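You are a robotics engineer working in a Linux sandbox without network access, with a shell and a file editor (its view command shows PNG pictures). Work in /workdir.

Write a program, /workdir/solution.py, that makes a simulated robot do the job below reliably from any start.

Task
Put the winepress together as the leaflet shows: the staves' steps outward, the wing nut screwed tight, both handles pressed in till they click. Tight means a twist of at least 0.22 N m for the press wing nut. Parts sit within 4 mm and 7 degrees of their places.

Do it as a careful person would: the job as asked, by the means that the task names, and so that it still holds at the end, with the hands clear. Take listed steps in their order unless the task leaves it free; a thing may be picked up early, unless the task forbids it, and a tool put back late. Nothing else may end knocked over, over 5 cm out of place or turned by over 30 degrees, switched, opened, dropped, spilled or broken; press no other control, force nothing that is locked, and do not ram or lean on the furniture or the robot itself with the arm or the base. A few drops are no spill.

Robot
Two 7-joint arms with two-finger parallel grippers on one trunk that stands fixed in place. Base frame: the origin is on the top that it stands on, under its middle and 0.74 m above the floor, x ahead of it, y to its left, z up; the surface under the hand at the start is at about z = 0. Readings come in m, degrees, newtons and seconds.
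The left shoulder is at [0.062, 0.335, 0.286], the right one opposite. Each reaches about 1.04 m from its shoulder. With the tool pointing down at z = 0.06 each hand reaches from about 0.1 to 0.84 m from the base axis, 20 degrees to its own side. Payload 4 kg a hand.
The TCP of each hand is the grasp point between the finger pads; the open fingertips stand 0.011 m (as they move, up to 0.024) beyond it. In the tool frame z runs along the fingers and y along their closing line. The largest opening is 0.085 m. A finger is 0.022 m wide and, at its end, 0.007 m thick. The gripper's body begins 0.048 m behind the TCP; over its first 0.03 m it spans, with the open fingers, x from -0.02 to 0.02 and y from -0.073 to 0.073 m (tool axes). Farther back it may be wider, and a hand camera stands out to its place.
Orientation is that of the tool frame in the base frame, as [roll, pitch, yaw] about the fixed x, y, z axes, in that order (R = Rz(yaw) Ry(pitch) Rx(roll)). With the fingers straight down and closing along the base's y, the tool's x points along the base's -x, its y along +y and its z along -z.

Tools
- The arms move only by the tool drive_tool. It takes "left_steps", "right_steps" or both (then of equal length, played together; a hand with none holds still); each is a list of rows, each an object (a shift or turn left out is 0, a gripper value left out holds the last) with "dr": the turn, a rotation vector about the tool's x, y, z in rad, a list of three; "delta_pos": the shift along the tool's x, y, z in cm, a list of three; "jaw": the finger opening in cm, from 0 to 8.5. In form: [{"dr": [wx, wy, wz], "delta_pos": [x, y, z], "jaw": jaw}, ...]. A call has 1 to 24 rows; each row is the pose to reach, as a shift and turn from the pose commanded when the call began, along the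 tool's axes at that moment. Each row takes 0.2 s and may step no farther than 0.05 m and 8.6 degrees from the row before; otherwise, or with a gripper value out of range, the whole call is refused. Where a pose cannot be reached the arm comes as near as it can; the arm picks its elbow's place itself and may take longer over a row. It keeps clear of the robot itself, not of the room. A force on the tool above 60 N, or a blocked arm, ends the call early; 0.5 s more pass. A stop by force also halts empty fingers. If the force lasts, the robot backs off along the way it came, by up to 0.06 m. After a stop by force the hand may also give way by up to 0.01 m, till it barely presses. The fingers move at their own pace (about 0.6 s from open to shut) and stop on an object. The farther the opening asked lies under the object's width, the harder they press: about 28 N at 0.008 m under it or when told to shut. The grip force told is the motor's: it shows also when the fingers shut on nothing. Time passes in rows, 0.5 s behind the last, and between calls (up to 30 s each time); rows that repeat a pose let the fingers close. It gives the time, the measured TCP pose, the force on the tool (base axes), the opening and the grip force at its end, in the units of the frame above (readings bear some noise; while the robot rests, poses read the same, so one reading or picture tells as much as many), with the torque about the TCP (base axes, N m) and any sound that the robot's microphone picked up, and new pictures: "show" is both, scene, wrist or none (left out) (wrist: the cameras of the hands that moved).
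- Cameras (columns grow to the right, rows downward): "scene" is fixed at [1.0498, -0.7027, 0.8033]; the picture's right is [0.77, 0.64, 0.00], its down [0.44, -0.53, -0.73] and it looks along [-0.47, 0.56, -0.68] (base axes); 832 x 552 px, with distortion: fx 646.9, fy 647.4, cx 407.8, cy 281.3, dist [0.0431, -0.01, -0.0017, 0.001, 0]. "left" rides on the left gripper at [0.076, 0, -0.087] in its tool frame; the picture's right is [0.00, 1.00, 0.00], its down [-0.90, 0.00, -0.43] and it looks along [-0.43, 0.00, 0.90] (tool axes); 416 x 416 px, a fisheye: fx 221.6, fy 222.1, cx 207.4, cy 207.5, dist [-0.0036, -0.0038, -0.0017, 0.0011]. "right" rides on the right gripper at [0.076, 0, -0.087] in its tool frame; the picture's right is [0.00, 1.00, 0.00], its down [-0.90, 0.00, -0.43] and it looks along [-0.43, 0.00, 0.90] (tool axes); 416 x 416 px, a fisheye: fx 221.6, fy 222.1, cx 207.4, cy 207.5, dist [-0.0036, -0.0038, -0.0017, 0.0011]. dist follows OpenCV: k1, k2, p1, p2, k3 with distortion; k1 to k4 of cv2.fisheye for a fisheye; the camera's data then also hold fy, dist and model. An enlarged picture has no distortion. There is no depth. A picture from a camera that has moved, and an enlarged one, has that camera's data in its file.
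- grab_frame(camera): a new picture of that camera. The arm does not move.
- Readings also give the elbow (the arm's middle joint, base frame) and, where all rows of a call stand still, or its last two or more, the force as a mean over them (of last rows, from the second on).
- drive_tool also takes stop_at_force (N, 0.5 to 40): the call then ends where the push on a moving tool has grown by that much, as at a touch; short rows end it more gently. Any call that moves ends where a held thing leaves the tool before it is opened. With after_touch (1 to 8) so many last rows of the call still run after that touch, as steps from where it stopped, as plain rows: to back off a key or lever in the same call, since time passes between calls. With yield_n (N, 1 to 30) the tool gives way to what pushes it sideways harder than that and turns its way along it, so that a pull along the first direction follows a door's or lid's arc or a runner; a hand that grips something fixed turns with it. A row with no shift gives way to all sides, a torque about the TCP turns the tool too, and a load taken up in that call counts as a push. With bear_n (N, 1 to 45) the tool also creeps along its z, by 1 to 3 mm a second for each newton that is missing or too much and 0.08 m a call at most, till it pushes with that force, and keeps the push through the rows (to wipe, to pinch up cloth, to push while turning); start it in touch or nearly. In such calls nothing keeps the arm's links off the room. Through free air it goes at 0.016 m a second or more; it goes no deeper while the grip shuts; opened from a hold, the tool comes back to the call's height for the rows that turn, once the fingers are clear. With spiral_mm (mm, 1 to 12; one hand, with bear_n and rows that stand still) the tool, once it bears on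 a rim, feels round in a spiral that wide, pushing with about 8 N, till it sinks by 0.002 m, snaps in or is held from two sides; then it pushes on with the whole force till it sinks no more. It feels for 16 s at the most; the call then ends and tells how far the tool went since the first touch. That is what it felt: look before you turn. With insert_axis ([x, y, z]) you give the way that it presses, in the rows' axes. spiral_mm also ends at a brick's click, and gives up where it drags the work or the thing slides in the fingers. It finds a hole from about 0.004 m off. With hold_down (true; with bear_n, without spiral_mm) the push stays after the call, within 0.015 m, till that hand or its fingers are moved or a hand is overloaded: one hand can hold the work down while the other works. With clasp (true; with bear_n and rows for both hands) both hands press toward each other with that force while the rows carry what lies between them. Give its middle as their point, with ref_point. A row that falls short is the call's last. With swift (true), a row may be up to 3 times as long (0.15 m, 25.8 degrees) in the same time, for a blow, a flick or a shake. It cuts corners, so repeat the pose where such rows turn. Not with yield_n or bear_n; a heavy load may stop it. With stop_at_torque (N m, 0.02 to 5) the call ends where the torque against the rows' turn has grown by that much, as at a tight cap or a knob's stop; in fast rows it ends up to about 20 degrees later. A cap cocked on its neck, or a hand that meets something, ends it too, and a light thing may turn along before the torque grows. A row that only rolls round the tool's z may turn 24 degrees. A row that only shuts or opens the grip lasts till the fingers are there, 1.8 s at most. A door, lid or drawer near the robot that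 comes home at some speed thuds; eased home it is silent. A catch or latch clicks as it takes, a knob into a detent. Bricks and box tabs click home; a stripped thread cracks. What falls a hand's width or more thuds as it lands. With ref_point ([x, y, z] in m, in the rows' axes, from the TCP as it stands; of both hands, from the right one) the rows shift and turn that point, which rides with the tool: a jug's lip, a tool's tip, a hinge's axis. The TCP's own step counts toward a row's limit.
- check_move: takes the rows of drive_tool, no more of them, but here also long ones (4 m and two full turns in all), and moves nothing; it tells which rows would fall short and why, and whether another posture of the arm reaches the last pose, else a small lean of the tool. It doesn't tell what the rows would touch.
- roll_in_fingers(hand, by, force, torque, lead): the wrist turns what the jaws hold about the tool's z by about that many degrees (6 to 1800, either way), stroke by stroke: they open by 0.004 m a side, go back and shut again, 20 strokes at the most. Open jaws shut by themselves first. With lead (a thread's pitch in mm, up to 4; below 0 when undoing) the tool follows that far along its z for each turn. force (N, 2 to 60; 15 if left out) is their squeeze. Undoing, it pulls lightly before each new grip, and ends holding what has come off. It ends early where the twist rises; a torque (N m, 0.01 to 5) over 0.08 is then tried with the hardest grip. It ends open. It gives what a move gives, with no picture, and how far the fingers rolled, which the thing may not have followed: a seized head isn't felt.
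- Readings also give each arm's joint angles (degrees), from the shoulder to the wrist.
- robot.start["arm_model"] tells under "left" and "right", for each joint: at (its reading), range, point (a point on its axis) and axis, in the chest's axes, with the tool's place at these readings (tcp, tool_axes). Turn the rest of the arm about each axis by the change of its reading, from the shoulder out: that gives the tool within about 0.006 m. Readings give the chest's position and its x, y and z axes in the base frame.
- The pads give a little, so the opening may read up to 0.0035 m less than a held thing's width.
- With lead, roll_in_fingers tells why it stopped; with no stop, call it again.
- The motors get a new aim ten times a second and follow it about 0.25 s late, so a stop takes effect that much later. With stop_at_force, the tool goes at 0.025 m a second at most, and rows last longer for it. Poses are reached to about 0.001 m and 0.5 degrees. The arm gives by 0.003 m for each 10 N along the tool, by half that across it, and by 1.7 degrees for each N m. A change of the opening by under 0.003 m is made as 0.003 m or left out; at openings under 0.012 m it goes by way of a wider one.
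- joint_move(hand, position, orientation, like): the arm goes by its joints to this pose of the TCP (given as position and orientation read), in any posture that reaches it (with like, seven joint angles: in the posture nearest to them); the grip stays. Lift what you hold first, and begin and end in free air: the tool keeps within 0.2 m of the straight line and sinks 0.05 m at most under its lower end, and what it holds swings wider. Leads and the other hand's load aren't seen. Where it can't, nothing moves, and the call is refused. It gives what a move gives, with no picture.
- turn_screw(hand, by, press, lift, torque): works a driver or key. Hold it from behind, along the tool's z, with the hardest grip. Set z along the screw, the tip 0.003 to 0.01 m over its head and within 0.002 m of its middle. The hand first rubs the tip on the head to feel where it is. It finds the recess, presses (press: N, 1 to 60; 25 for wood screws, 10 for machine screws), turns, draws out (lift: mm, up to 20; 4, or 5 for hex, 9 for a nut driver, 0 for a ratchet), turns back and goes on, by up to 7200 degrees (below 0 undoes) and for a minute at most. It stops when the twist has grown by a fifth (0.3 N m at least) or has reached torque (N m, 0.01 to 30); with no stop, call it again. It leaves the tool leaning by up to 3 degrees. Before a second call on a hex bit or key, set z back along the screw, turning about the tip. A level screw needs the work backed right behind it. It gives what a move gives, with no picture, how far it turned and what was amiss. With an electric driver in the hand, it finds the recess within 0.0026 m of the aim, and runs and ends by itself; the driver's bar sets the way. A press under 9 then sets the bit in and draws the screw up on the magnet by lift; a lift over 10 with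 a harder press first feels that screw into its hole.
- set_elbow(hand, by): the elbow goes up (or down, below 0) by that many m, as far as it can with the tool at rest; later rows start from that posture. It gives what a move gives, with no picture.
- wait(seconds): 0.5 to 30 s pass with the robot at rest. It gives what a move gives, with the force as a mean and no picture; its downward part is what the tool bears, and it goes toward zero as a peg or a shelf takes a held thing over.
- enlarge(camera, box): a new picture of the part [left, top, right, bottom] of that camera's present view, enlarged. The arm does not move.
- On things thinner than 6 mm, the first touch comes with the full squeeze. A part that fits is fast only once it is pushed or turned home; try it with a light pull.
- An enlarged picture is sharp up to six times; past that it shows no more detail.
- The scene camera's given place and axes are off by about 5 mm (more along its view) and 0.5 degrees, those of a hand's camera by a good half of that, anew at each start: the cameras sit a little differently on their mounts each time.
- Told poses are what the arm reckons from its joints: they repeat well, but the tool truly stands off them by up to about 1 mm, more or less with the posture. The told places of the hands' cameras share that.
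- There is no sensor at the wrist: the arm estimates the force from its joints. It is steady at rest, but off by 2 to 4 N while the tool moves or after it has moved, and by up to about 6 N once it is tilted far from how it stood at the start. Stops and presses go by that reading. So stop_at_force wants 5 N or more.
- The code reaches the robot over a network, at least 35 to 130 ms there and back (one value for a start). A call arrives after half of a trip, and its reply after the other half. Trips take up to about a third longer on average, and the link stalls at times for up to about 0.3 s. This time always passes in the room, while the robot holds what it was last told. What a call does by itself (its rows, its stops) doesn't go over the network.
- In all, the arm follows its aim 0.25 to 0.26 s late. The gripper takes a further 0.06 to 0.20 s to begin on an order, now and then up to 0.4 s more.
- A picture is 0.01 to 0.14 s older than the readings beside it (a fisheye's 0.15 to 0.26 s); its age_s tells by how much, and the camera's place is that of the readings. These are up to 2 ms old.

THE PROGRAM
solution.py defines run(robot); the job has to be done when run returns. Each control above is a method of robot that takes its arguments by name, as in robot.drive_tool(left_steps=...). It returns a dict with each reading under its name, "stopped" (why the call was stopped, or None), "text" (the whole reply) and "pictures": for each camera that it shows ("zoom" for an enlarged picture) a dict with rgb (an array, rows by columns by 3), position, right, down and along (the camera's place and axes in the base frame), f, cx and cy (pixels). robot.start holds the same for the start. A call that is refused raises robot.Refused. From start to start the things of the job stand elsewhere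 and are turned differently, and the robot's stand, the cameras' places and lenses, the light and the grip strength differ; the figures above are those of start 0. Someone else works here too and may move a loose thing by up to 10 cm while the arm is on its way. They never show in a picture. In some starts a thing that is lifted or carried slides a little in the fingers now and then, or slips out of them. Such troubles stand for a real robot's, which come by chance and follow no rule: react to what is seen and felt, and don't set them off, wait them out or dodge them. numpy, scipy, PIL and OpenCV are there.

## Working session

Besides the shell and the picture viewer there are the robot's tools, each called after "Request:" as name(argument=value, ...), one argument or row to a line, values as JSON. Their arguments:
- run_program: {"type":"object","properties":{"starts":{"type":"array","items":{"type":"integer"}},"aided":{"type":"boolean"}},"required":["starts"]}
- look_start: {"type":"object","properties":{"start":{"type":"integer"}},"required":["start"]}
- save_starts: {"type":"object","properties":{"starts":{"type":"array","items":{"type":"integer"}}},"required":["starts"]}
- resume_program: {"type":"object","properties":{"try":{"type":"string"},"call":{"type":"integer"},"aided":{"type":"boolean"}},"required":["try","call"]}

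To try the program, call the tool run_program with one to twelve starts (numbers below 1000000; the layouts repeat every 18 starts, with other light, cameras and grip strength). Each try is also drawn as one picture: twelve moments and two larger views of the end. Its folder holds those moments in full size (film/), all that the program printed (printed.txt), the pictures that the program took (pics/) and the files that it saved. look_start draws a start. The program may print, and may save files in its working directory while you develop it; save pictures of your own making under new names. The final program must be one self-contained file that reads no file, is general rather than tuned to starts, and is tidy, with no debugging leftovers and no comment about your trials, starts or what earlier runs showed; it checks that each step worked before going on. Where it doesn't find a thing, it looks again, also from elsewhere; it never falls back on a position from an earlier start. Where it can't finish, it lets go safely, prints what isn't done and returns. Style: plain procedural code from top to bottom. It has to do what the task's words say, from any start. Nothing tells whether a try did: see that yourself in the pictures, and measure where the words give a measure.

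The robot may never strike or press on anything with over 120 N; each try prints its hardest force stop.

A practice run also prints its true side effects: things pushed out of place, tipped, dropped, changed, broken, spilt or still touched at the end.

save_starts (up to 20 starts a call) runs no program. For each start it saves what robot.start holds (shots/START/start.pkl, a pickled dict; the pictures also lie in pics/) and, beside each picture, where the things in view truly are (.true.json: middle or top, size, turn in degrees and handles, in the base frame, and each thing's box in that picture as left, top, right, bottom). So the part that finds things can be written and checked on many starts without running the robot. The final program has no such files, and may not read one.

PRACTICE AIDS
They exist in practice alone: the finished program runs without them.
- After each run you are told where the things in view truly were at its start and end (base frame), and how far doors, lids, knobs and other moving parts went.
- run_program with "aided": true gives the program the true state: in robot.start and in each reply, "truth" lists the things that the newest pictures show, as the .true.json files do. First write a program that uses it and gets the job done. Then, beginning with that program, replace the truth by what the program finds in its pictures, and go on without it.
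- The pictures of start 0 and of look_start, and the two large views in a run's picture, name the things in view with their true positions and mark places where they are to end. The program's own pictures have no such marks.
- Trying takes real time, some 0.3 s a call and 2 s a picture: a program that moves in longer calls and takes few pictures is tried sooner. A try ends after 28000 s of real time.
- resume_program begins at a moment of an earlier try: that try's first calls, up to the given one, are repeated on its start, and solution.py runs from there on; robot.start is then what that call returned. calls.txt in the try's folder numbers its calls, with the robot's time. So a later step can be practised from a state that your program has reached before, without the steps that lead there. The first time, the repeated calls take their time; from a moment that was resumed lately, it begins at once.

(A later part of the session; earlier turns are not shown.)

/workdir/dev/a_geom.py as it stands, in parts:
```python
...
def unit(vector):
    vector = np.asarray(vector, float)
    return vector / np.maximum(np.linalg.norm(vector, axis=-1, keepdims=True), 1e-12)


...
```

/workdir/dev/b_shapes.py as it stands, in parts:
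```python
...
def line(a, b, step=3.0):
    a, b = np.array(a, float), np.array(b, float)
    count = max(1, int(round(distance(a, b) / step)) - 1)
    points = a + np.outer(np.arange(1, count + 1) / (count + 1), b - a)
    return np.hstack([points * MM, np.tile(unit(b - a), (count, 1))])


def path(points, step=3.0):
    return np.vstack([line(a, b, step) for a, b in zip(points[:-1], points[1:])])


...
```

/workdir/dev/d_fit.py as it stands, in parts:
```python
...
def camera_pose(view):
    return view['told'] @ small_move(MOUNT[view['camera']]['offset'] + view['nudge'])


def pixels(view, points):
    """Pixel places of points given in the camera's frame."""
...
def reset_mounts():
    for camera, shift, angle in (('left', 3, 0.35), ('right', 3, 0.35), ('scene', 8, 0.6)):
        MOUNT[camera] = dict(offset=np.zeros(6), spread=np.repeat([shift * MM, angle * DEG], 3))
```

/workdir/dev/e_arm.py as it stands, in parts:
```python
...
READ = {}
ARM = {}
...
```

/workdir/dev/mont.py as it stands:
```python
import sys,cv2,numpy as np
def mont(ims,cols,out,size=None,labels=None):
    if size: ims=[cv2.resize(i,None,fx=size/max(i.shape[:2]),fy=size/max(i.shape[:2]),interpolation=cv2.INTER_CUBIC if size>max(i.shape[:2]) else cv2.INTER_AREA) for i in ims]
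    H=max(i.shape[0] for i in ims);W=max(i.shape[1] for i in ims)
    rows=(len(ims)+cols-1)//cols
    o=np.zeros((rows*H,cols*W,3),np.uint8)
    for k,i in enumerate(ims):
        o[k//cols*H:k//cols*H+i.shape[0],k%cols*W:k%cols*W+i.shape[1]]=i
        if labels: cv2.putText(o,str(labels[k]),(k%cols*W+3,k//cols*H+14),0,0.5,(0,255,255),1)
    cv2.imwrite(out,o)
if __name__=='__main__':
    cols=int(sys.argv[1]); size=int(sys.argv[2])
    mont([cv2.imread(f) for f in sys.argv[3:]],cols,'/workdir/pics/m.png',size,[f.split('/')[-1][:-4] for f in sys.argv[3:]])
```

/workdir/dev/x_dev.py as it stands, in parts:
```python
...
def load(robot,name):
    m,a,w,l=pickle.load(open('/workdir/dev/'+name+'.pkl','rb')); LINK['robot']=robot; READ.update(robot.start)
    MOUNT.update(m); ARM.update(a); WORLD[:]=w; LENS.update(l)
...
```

```bash
cd /workdir
python3 - <<'E'
import sys,pickle; sys.path.insert(0,'dev')
from mont import mont
ims=[]
for k in (0,2,16):
    o=pickle.load(open(f'runs/020_start{k}/survey.pkl','rb'))[0]
    ims+=[o[n]['image'][...,::-1].copy() for n in ('right','rightmid','left','sl','sr')]
mont(ims,5,'pics/m.png',400)
E
```

```text
(no output)
```

View /workdir/pics/m.png

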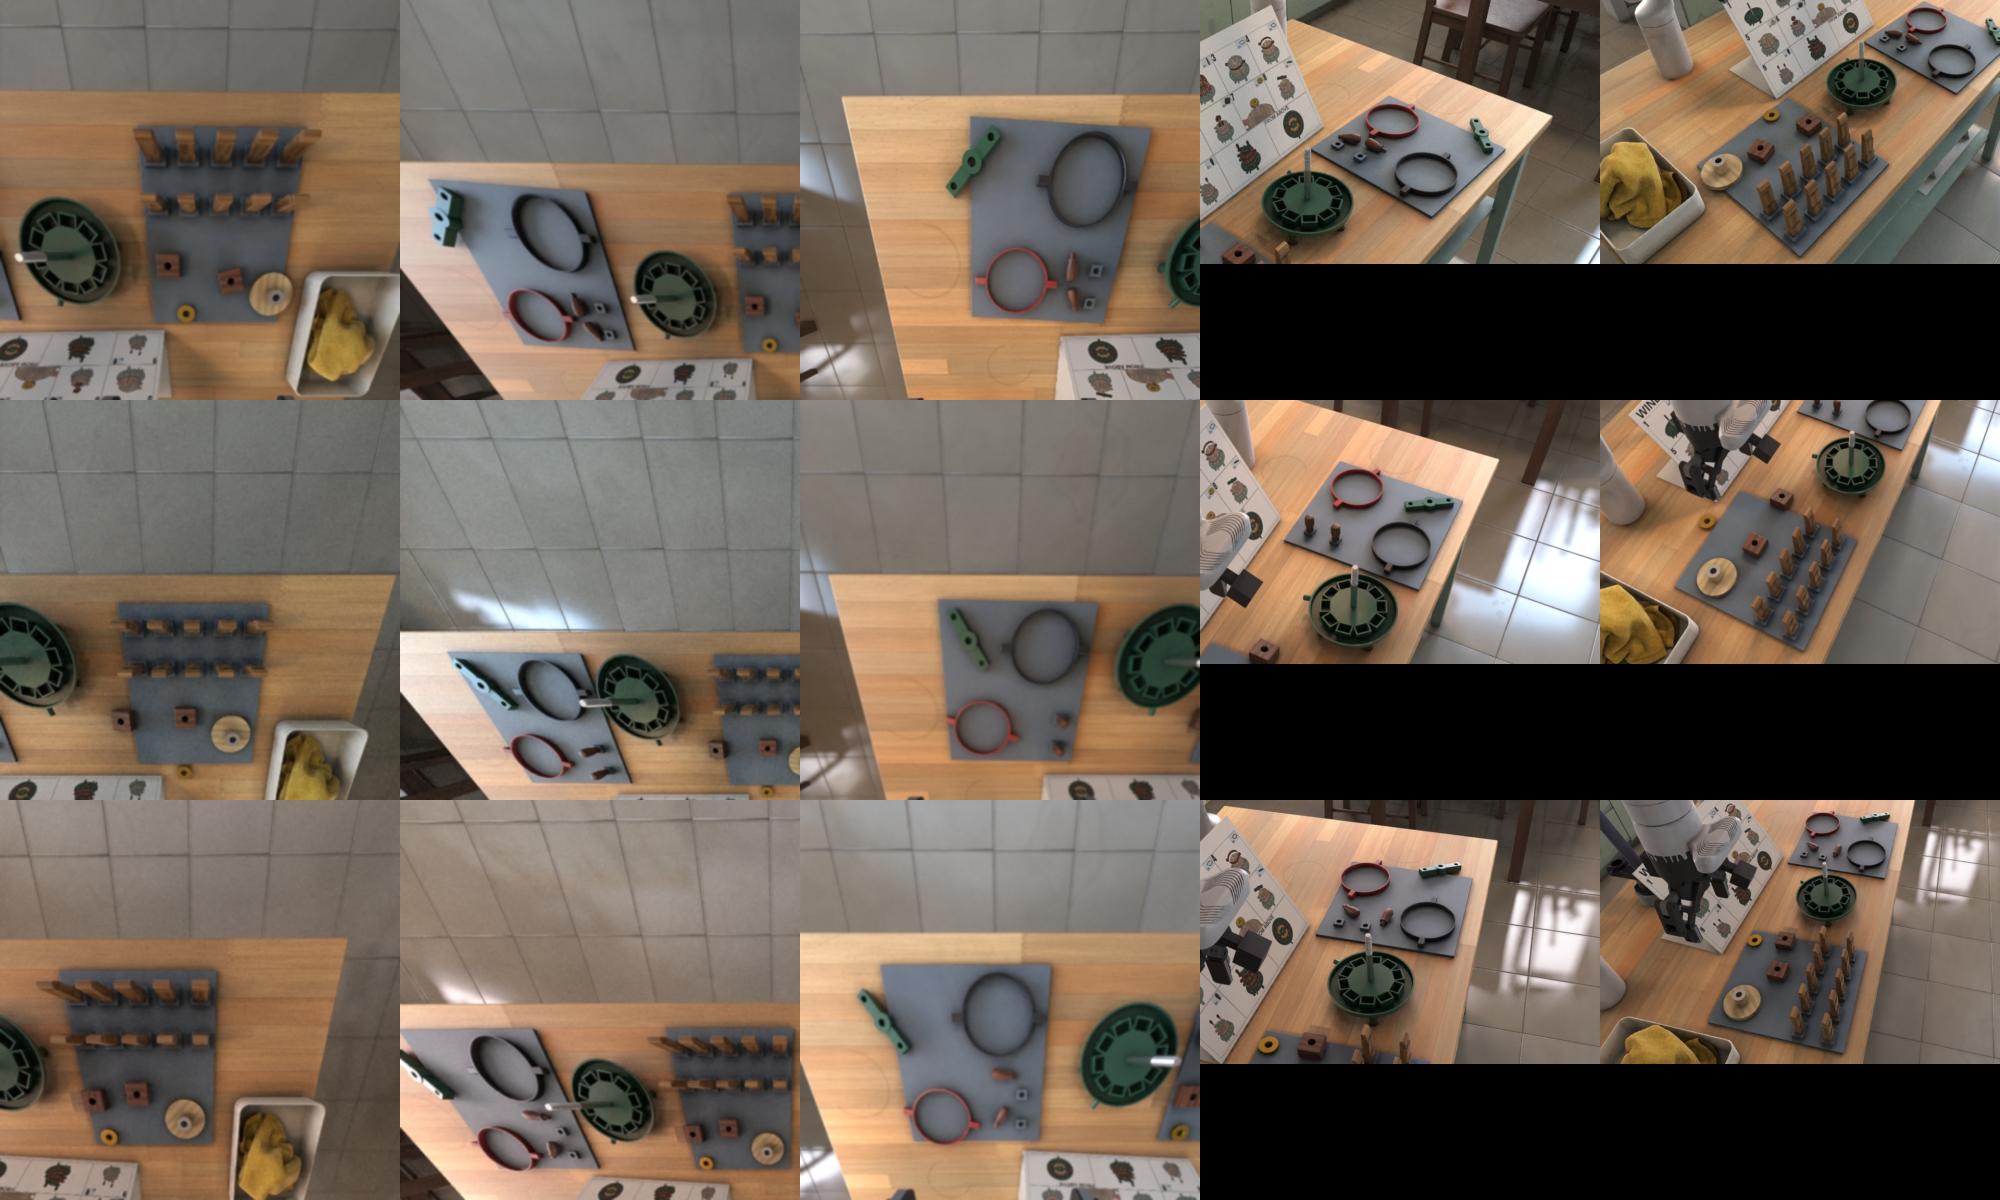

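```bash
cd /workdir; cat > dev/lib.py <<'E'
import sys,pickle,json,os; sys.path.insert(0,'/workdir/dev')
from mont import mont
exec(''.join(open('/workdir/dev/'+f+'.py').read() for f in ['a_geom','b_shapes','c_parts','d_fit','e_arm','f_find','g_plan','x_dev'] if os.path.exists('/workdir/dev/'+f+'.py')))
import builtins; print=builtins.print
def survey_data(k):
    o,_,a,r=pickle.load(open(f'/workdir/runs/020_start{k}/survey.pkl','rb'))
    for v in o.values(): v['image']=v['image'].astype('f')
    ARM.update(a); READ.update(r); reset_mounts(); return o
def ray(v,u,w):
    T=camera_pose(v); d=np.r_[(np.array([u,w])-v['c'])/v['f'],1.]
    for _ in range(30): d[:2]+=(np.array([u,w])-pixels(v,d))/v['f']*(1 if v['lens']!='fisheye' else 1+d[:2]@d[:2]*.5)
    return T[:3,3],unit(T[:3,:3]@d)
def tri(*rays):
    A=sum(np.eye(3)-np.outer(d,d) for c,d in rays); b=sum((np.eye(3)-np.outer(d,d))@c for c,d in rays); p=np.linalg.solve(A,b); return p*1000,[round(np.linalg.norm(np.cross(p-c,d))*1000,1) for c,d in rays]
def onz(r,z): return (r[0]+r[1]*(z-r[0][2])/r[1][2])*1000
E
python3 - <<'E'
exec(open('/workdir/dev/lib.py').read())
o=survey_data(0)
ims=[cv2.resize(o[n]['image'].astype('u1')[...,::-1],None,fx=k,fy=k,interpolation=cv2.INTER_CUBIC) for n,k in (('scene',1),('rightall',1.5))]
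H=624; out=np.zeros((H,832+624,3),'u1'); out[:552,:832]=ims[0]; out[:,832:]=ims[1]
for x in range(0,1456,50): cv2.line(out,(x,0),(x,6),(0,255,255))
cv2.imwrite('pics/m.png',out)
E
```

```text
(no output)
```

View /workdir/pics/m.png

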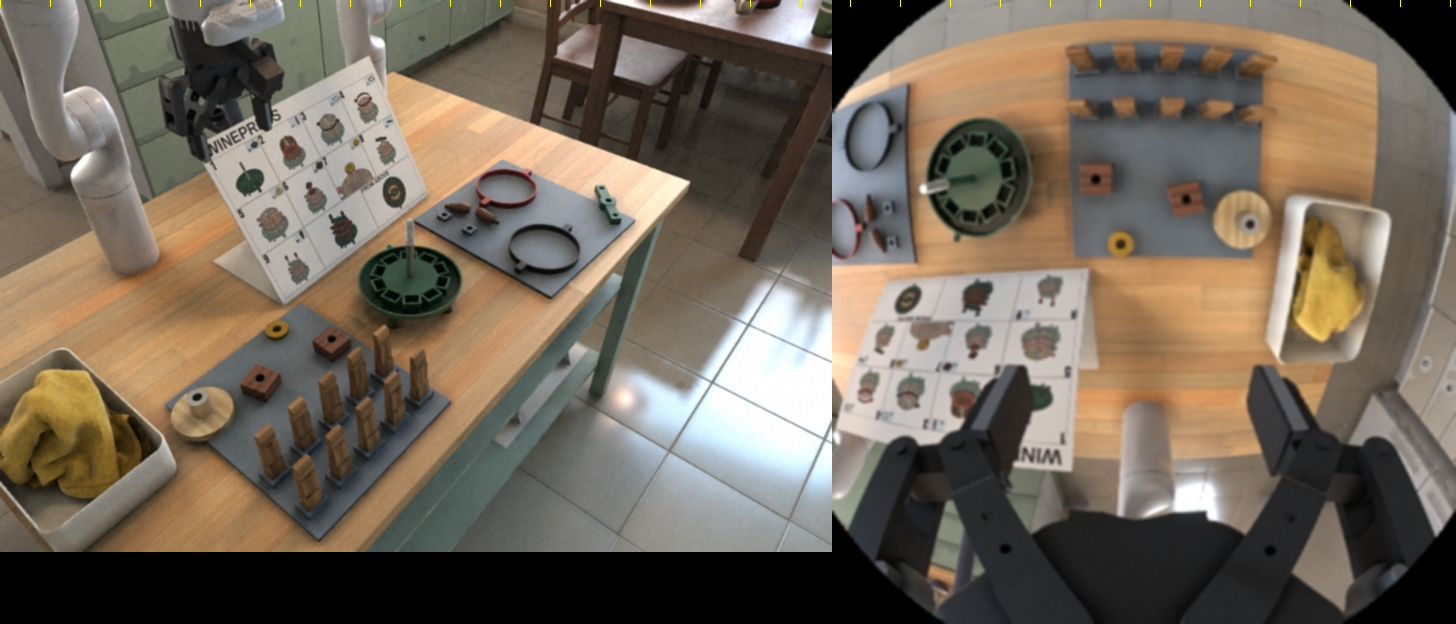

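```bash
cd /workdir; ls; ls dev; wc -l dev/*.py; nproc; free -g
```

```text
dev
pics
runs
shots
solution.py
start0
a_geom.py
an.py
b_shapes.py
ba.py
base.py
build.py
c_parts.py
cal0.pkl
cal1.pkl
d_fit.py
e_arm.py
lib.py
m1.py
m2.py
m3.py
meas.py
mont.py
rect.py
s1.pkl
s2.pkl
s3.pkl
s4.pkl
s5.pkl
s6.pkl
s7.pkl
x1.py
x10.py
x11.py
x2.py
x3.py
x4.py
x5.py
x6.py
x7.py
x8.py
x9.py
x_dev.py
   89 dev/a_geom.py
   11 dev/an.py
  107 dev/b_shapes.py
   38 dev/ba.py
   40 dev/base.py
    5 dev/build.py
  113 dev/c_parts.py
  207 dev/d_fit.py
  204 dev/e_arm.py
   15 dev/lib.py
   22 dev/m1.py
   20 dev/m2.py
   37 dev/m3.py
  112 dev/meas.py
   13 dev/mont.py
   19 dev/rect.py
   16 dev/x1.py
   42 dev/x10.py
   15 dev/x11.py
   24 dev/x2.py
   22 dev/x3.py
   26 dev/x4.py
   22 dev/x5.py
   21 dev/x6.py
   17 dev/x7.py
   24 dev/x8.py
   22 dev/x9.py
   55 dev/x_dev.py
 1358 total
2
               total        used        free      shared  buff/cache   available
Mem:               3           0           3           0           0           3
Swap:              0           0           0
```

```bash
cd /workdir; cat dev/a_geom.py dev/b_shapes.py dev/c_parts.py
```

```text
"""Assembles the winepress kit: staves, hoops, plate, blocks, collar, wing nut and handles.

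Lengths are in metres, angles in radians unless a name says degrees, poses are 4 x 4 matrices.
Parts are found by matching edge models of them to the camera pictures.
"""
import time

import cv2
import numpy as np
from scipy.spatial.transform import Rotation

X, Y, Z = np.eye(3)
MM = 0.001
DEG = np.pi / 180


# ---------------------------------------------------------------- poses

def frame(position=(0, 0, 0), rotation=None):
    pose = np.eye(4)
    pose[:3, 3] = position
    if rotation is not None:
        pose[:3, :3] = rotation
    return pose


def turn(vector):
    return Rotation.from_rotvec(np.asarray(vector, float)).as_matrix()


def turn_vector(rotation):
    return Rotation.from_matrix(rotation[:3, :3]).as_rotvec()


def upright(position, yaw=0.0):
    return frame(position, turn(Z * yaw))


def inverse(pose):
    return frame(-pose[:3, :3].T @ pose[:3, 3], pose[:3, :3].T)


def carry(pose, points):
    return np.asarray(points, float) @ pose[:3, :3].T + pose[:3, 3]


def shifted(pose, shift):
    return frame(pose[:3, 3] + shift, pose[:3, :3])


def unit(vector):
    vector = np.asarray(vector, float)
    return vector / np.maximum(np.linalg.norm(vector, axis=-1, keepdims=True), 1e-12)


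def wrap(angle, period=2 * np.pi):
    return (angle + period / 2) % period - period / 2


def heading(vector):
    return float(np.arctan2(vector[1], vector[0]))


def level(angle):
    return np.array([np.cos(angle), np.sin(angle), 0.0])


def yaw_of(pose):
    return heading(pose[:3, 0])


def angle_between(a, b):
    return float(np.arccos(np.clip(unit(a) @ unit(b), -1, 1)))


def tilt_of(pose):
    return angle_between(pose[:3, 2], Z)


def swing(a, b):
    """The shortest turn that takes direction a to direction b."""
    axis = np.cross(a, b)
    if np.linalg.norm(axis) < 1e-9:
        axis = np.cross(a, X if abs(unit(a)[0]) < 0.9 else Y)
    return turn(unit(axis) * angle_between(a, b))


def distance(a, b):
    return float(np.linalg.norm(np.asarray(a) - np.asarray(b)))


# ---------------------------------------------------------------- edge models
# A model holds edge samples (point and tangent), turned profiles whose outline depends on the
# view, and convex solids that hide what is behind them. Its sizes are given in millimetres.

def line(a, b, step=3.0):
    a, b = np.array(a, float), np.array(b, float)
    count = max(1, int(round(distance(a, b) / step)) - 1)
    points = a + np.outer(np.arange(1, count + 1) / (count + 1), b - a)
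    return np.hstack([points * MM, np.tile(unit(b - a), (count, 1))])


def path(points, step=3.0):
    return np.vstack([line(a, b, step) for a, b in zip(points[:-1], points[1:])])


def rectangle(x0, x1, y0, y1, z, step=3.0):
    return path([(x0, y0, z), (x1, y0, z), (x1, y1, z), (x0, y1, z), (x0, y0, z)], step)


def circle(radius, z, count, x=0.0):
    a = (np.arange(count) + 0.5) * 2 * np.pi / count
    points = np.column_stack([x + radius * np.cos(a), radius * np.sin(a), np.full(count, z)])
    return np.hstack([points * MM, np.column_stack([-np.sin(a), np.cos(a), 0 * a])])


def spun(edges, angle):
    return np.hstack([edges[:, :3] @ turn(Z * angle).T, edges[:, 3:] @ turn(Z * angle).T])


def box(x0, x1, y0, y1, z0, z1, pose=np.eye(4)):
    middle = np.array([x0 + x1, y0 + y1, z0 + z1]) * MM / 2
    half = np.abs([x1 - x0, y1 - y0, z1 - z0]) * MM / 2
    return dict(middle=carry(pose, middle), normals=np.vstack([pose[:3, :3].T, -pose[:3, :3].T]),
                reach=np.tile(half, 2), radius=np.linalg.norm(half))


def drum(radius, z0, z1, pose=np.eye(4), sides=16):
    normals = np.array([level(2 * np.pi * k / sides) for k in range(sides)] + [Z, -Z])
    side = radius * MM * np.cos(np.pi / sides)
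    half = abs(z1 - z0) * MM / 2
    return dict(middle=carry(pose, Z * (z0 + z1) * MM / 2), normals=normals @ pose[:3, :3].T,
                reach=np.array([side] * sides + [half, half]), radius=np.hypot(radius * MM, half))


def ring_wall(inner, outer, z0, z1, pieces=20):
    half = inner * np.tan(np.pi / pieces)
    far = np.sqrt(outer ** 2 - half ** 2)
    return [box(inner, far, -half, half, z0, z1, upright((0, 0, 0), 2 * np.pi * k / pieces))
            for k in range(pieces)]


def make_model(edges, solids, profiles=()):
    """profiles: pairs of (radius, height) points of a surface turned about the part's z."""
    rows = []
    for (r0, z0), (r1, z1) in profiles:
        samples = line((r0, 0, z0), (r1, 0, z1), 2.5)
        rows.append(samples[:, [0, 2, 3, 5]])
    edges = np.vstack(edges)
    turned = np.vstack(rows) if rows else np.zeros((0, 4))
    corners = np.vstack([edges[:, :3], np.outer(turned[:, 1], Z)])
    middle = (corners.min(0) + corners.max(0)) / 2
    return dict(edges=edges, turned=turned, solids=list(solids), middle=middle,
                radius=np.linalg.norm(corners - middle, axis=1).max())


def outline(model, eye):
    """Edge samples of a model as seen from eye, both in the part's own frame."""
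    r, z, dr, dz = model['turned'].T
    if len(r) == 0:
        return model['edges']
    cosine = (r + (eye[2] - z) * dr / dz) / max(np.hypot(eye[0], eye[1]), 1e-9)
    keep = np.abs(cosine) < 0.9
    r, z, dr, dz, cosine = r[keep], z[keep], dr[keep], dz[keep], cosine[keep]
    rows = [model['edges']]
    for side in (1, -1):
        a = heading(eye) + side * np.arccos(cosine)
        rows.append(np.column_stack([r * np.cos(a), r * np.sin(a), z, dr * np.cos(a), dr * np.sin(a), dz]))
    return np.vstack(rows)


def placed(solids, pose):
    return [dict(s, middle=carry(pose, s['middle']), normals=s['normals'] @ pose[:3, :3].T) for s in solids]


def hidden(points, eye, solids, slack=0.4 * MM):
    """Which points have a solid, shrunk by slack, between them and the eye."""
    covered = np.zeros(len(points), bool)
    if not solids or not len(points):
        return covered
    rays = points - eye
    length = np.linalg.norm(rays, axis=1)
    rays = rays / length[:, None]
    middles = np.array([s['middle'] for s in solids]) - eye
    radii = np.array([s['radius'] for s in solids]) - min(slack, 0)
    along = rays @ middles.T
    near = ((middles ** 2).sum(1) - along ** 2 < radii ** 2) & (along < length[:, None] + radii)
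    for k in np.flatnonzero(near.any(0)):
        solid, index = solids[k], np.flatnonzero(near[:, k] & ~covered)
        slope = rays[index] @ solid['normals'].T
        slope[np.abs(slope) < 1e-9] = 1e-9
        cut = (solid['reach'] - slack + solid['normals'] @ middles[k]) / slope
        enter = np.where(slope < 0, cut, 0).max(1)
        leave = np.where(slope > 0, cut, length[index, None]).min(1)
        covered[index[enter < np.minimum(leave, length[index])]] = True
    return covered


# ---------------------------------------------------------------- the kit and the hand
# A part's origin is the middle of its underside; a handle's is the tip of its peg.

SOCKET_RADIUS, SOCKET_FLOOR, SOCKET_TOP, SPINDLE_TOP = 55.45 * MM, 36 * MM, 54.3 * MM, 176.4 * MM
HANDLE_PROFILE = [(4.3, 0), (4.9, 1.5), (4.9, 11.2), (8.9, 11.8), (8.2, 17), (10.5, 31), (11, 44), (7.8, 51.5)]


def stand_model():
    socket = np.vstack([rectangle(46.8, 64.1, -12.1, 12.1, 54.3, 4),
                        path([(50, -15.4, 54.3), (67.6, -15.4, 54.3), (67.6, 15.4, 54.3), (50, 15.4, 54.3)], 4)])
    edges = [circle(89.8, 48.4, 80), circle(86, 48.4, 80), circle(5.1, 176.4, 12)]
    solids = [drum(6.55, 54, 175), drum(49, 38, 54.3, sides=10), drum(88, 25, 38)]
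    for k in range(10):
        place = upright((0, 0, 0), k * 36 * DEG)
        edges.append(spun(socket, k * 36 * DEG))
        solids += [box(64.3, 67.6, -15.4, 15.4, 38, 54.3, place), box(46.8, 67.6, 12.3, 15.4, 38, 54.3, place),
                   box(46.8, 67.6, -15.4, -12.3, 38, 54.3, place)]
    return make_model(edges, solids + ring_wall(86, 90.5, 30, 48.4), [((6.55, 57), (6.55, 171))])


def stave_model():
    side = [(-8.5, 0), (8.5, 0), (8.5, 39.8), (5.2, 39.8), (5.2, 78), (2.25, 78), (2.25, 92.5),
            (-1.8, 100), (-8.5, 100), (-8.5, 0)]
    edges = [path([(x, y, z) for x, z in side], 2.5) for y in (-12, 12)]
    edges += [line((x, -12, z), (x, 12, z), 2.5) for x, z in side[:-1]]
    return make_model(edges, [box(-8.5, x, -12, 12, 0, z) for x, z in side[2:8:2] + [side[7]]])


def holder_model():
    walls = [box(9.6 * s, 14 * s, -17.5, 17.5, 0, 10) for s in (1, -1)]
    walls += [box(-14, 14, 13 * s, 17.5 * s, 0, 10) for s in (1, -1)]
    return make_model([rectangle(-9.6, 9.6, -13, 13, 10), rectangle(-14, 14, -17.5, 17.5, 10)], walls)


def hoop_model(inner, outer, tip, half, high):
    lug = np.vstack([path([(outer + 1, -half, z), (tip, -half, z), (tip, half, z), (outer + 1, half, z)], 2)
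                     for z in (0, high)])
    edges = [circle(r, z, 80) for r in (inner, outer) for z in (0, 14)] + [lug, spun(lug, np.pi)]
    lugs = [box(s * (inner + 1), s * tip, -half, half, 0, high) for s in (1, -1)]
    return make_model(edges, ring_wall(inner, outer, 0, 14, 30) + lugs)


def plate_model():
    edges = [circle(44, 12.6, 70), circle(44, 0, 70), circle(15, 45, 30), circle(6.9, 45, 20)]
    return make_model(edges, [drum(44, 0, 12.6), drum(15, 0, 45)], [((15, 14), (15, 45))])


def block_model(half, high, hole):
    edges = [rectangle(-half, half, -half, half, z, 2.5) for z in (0, high)] + [circle(hole, high, 20)]
    edges += [line((i * half, j * half, 0), (i * half, j * half, high), 2.5) for i in (1, -1) for j in (1, -1)]
    return make_model(edges, [box(-half, half, -half, half, 0, high)])


def collar_model():
    return make_model([circle(19, 9, 50), circle(19, 0, 50), circle(8, 9, 24)], [drum(19, 0, 9)])


def nut_model():
    arm = np.vstack([path([(14, -9.65, z), (57.6, -9.65, z), (57.6, 9.65, z), (14, 9.65, z)], 2.5)
                     for z in (0, 15.8)] + [circle(5.1, 15.8, 16, 46)])
    edges = [arm, spun(arm, np.pi), circle(16, 18, 40), circle(6.6, 18, 20), circle(16, 0, 40)]
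    return make_model(edges, [box(-57.6, 57.6, -9.65, 9.65, 0, 15.8), drum(16, 0, 18)], [((16, 0), (16, 18))])


def handle_model():
    edges = [circle(4.3, 0, 10), circle(8.9, 11.5, 20), circle(7.8, 51.5, 18)]
    solids = [drum(4.6, 0, 12), drum(8.2, 11.5, 51), drum(10.2, 30, 45)]
    pieces = list(zip(HANDLE_PROFILE[:-1], HANDLE_PROFILE[1:]))
    return make_model(edges, solids, pieces[1:2] + pieces[3:])


MODEL = dict(stand=stand_model(), stave=stave_model(), holder=holder_model(), plate=plate_model(),
             wide=hoop_model(63.9, 66.35, 86.7, 6.7, 13.4), narrow=hoop_model(60.8, 63.6, 83.3, 6.9, 14),
             block=block_model(21.75, 25, 7.45), collar=collar_model(), nut=nut_model(),
             handle=handle_model(), cup=block_model(11, 9.5, 5.75))


def fingertip(opening):
    """How far the fingertips stand beyond the TCP."""
    return 12 * MM + 0.93 * (np.sqrt((57.15 * MM) ** 2 - (opening / 2 - 4.9 * MM) ** 2) - 43.05 * MM)


def hand_boxes(opening):
    """The gripper as boxes in the tool frame, from the pads to the camera."""
    u, t = opening / 2 / MM, fingertip(opening) / MM
    boxes = [box(-x, x, s * y0, s * y1, z0, z1) for x, y0, y1, z0, z1 in
             ((11, u, u + 6.5, t - 37.5, t), (8, u + 6.5, u + 13, t - 42, t - 6)) for s in (1, -1)]
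    pins = np.array([(0, 12.7, -72), (0, u + 7.5, t - 43), (0, u + 26, t - 49), (0, 62 + 0.12 * u, -63 - 0.57 * u)])
    for side in (pins, pins * (1, -1, 1)):
        for a, b, x in zip(side[:-1], side[1:], (18, 15, 14)):
            boxes.append(box(-x, x, -7, 7, -4, distance(a, b) + 4, frame(a * MM, swing(Z, b - a))))
    return boxes + [box(-19, 19, -43, 43, -100, -47), box(-36, 36, -36, 36, -200, -100),
                    box(-42, 42, -42, 42, -340, -200), box(-56, -36, -17, 17, -118, -80),
                    box(35, 84, -45, 45, -162, -140), box(62, 99, -15, 15, -116, -80)]


def skin(boxes, step):
    """Points on the surfaces of boxes."""
    points = []
    for solid in boxes:
        axes = [np.linspace(-half, half, 2 + int(2 * half / step)) for half in solid['reach'][:3]]
        grid = np.stack(np.meshgrid(*axes, indexing='ij'), -1)
        outer = np.ones(grid.shape[:3], bool)
        outer[1:-1, 1:-1, 1:-1] = False
        points.append(solid['middle'] + grid[outer] @ solid['normals'][:3])
    return np.vstack(points)


def hand_points(opening):
    boxes = hand_boxes(opening)
    return np.vstack([skin(boxes[:4], 7 * MM), skin(boxes[4:11], 10 * MM), skin(boxes[11:], 25 * MM)])
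```

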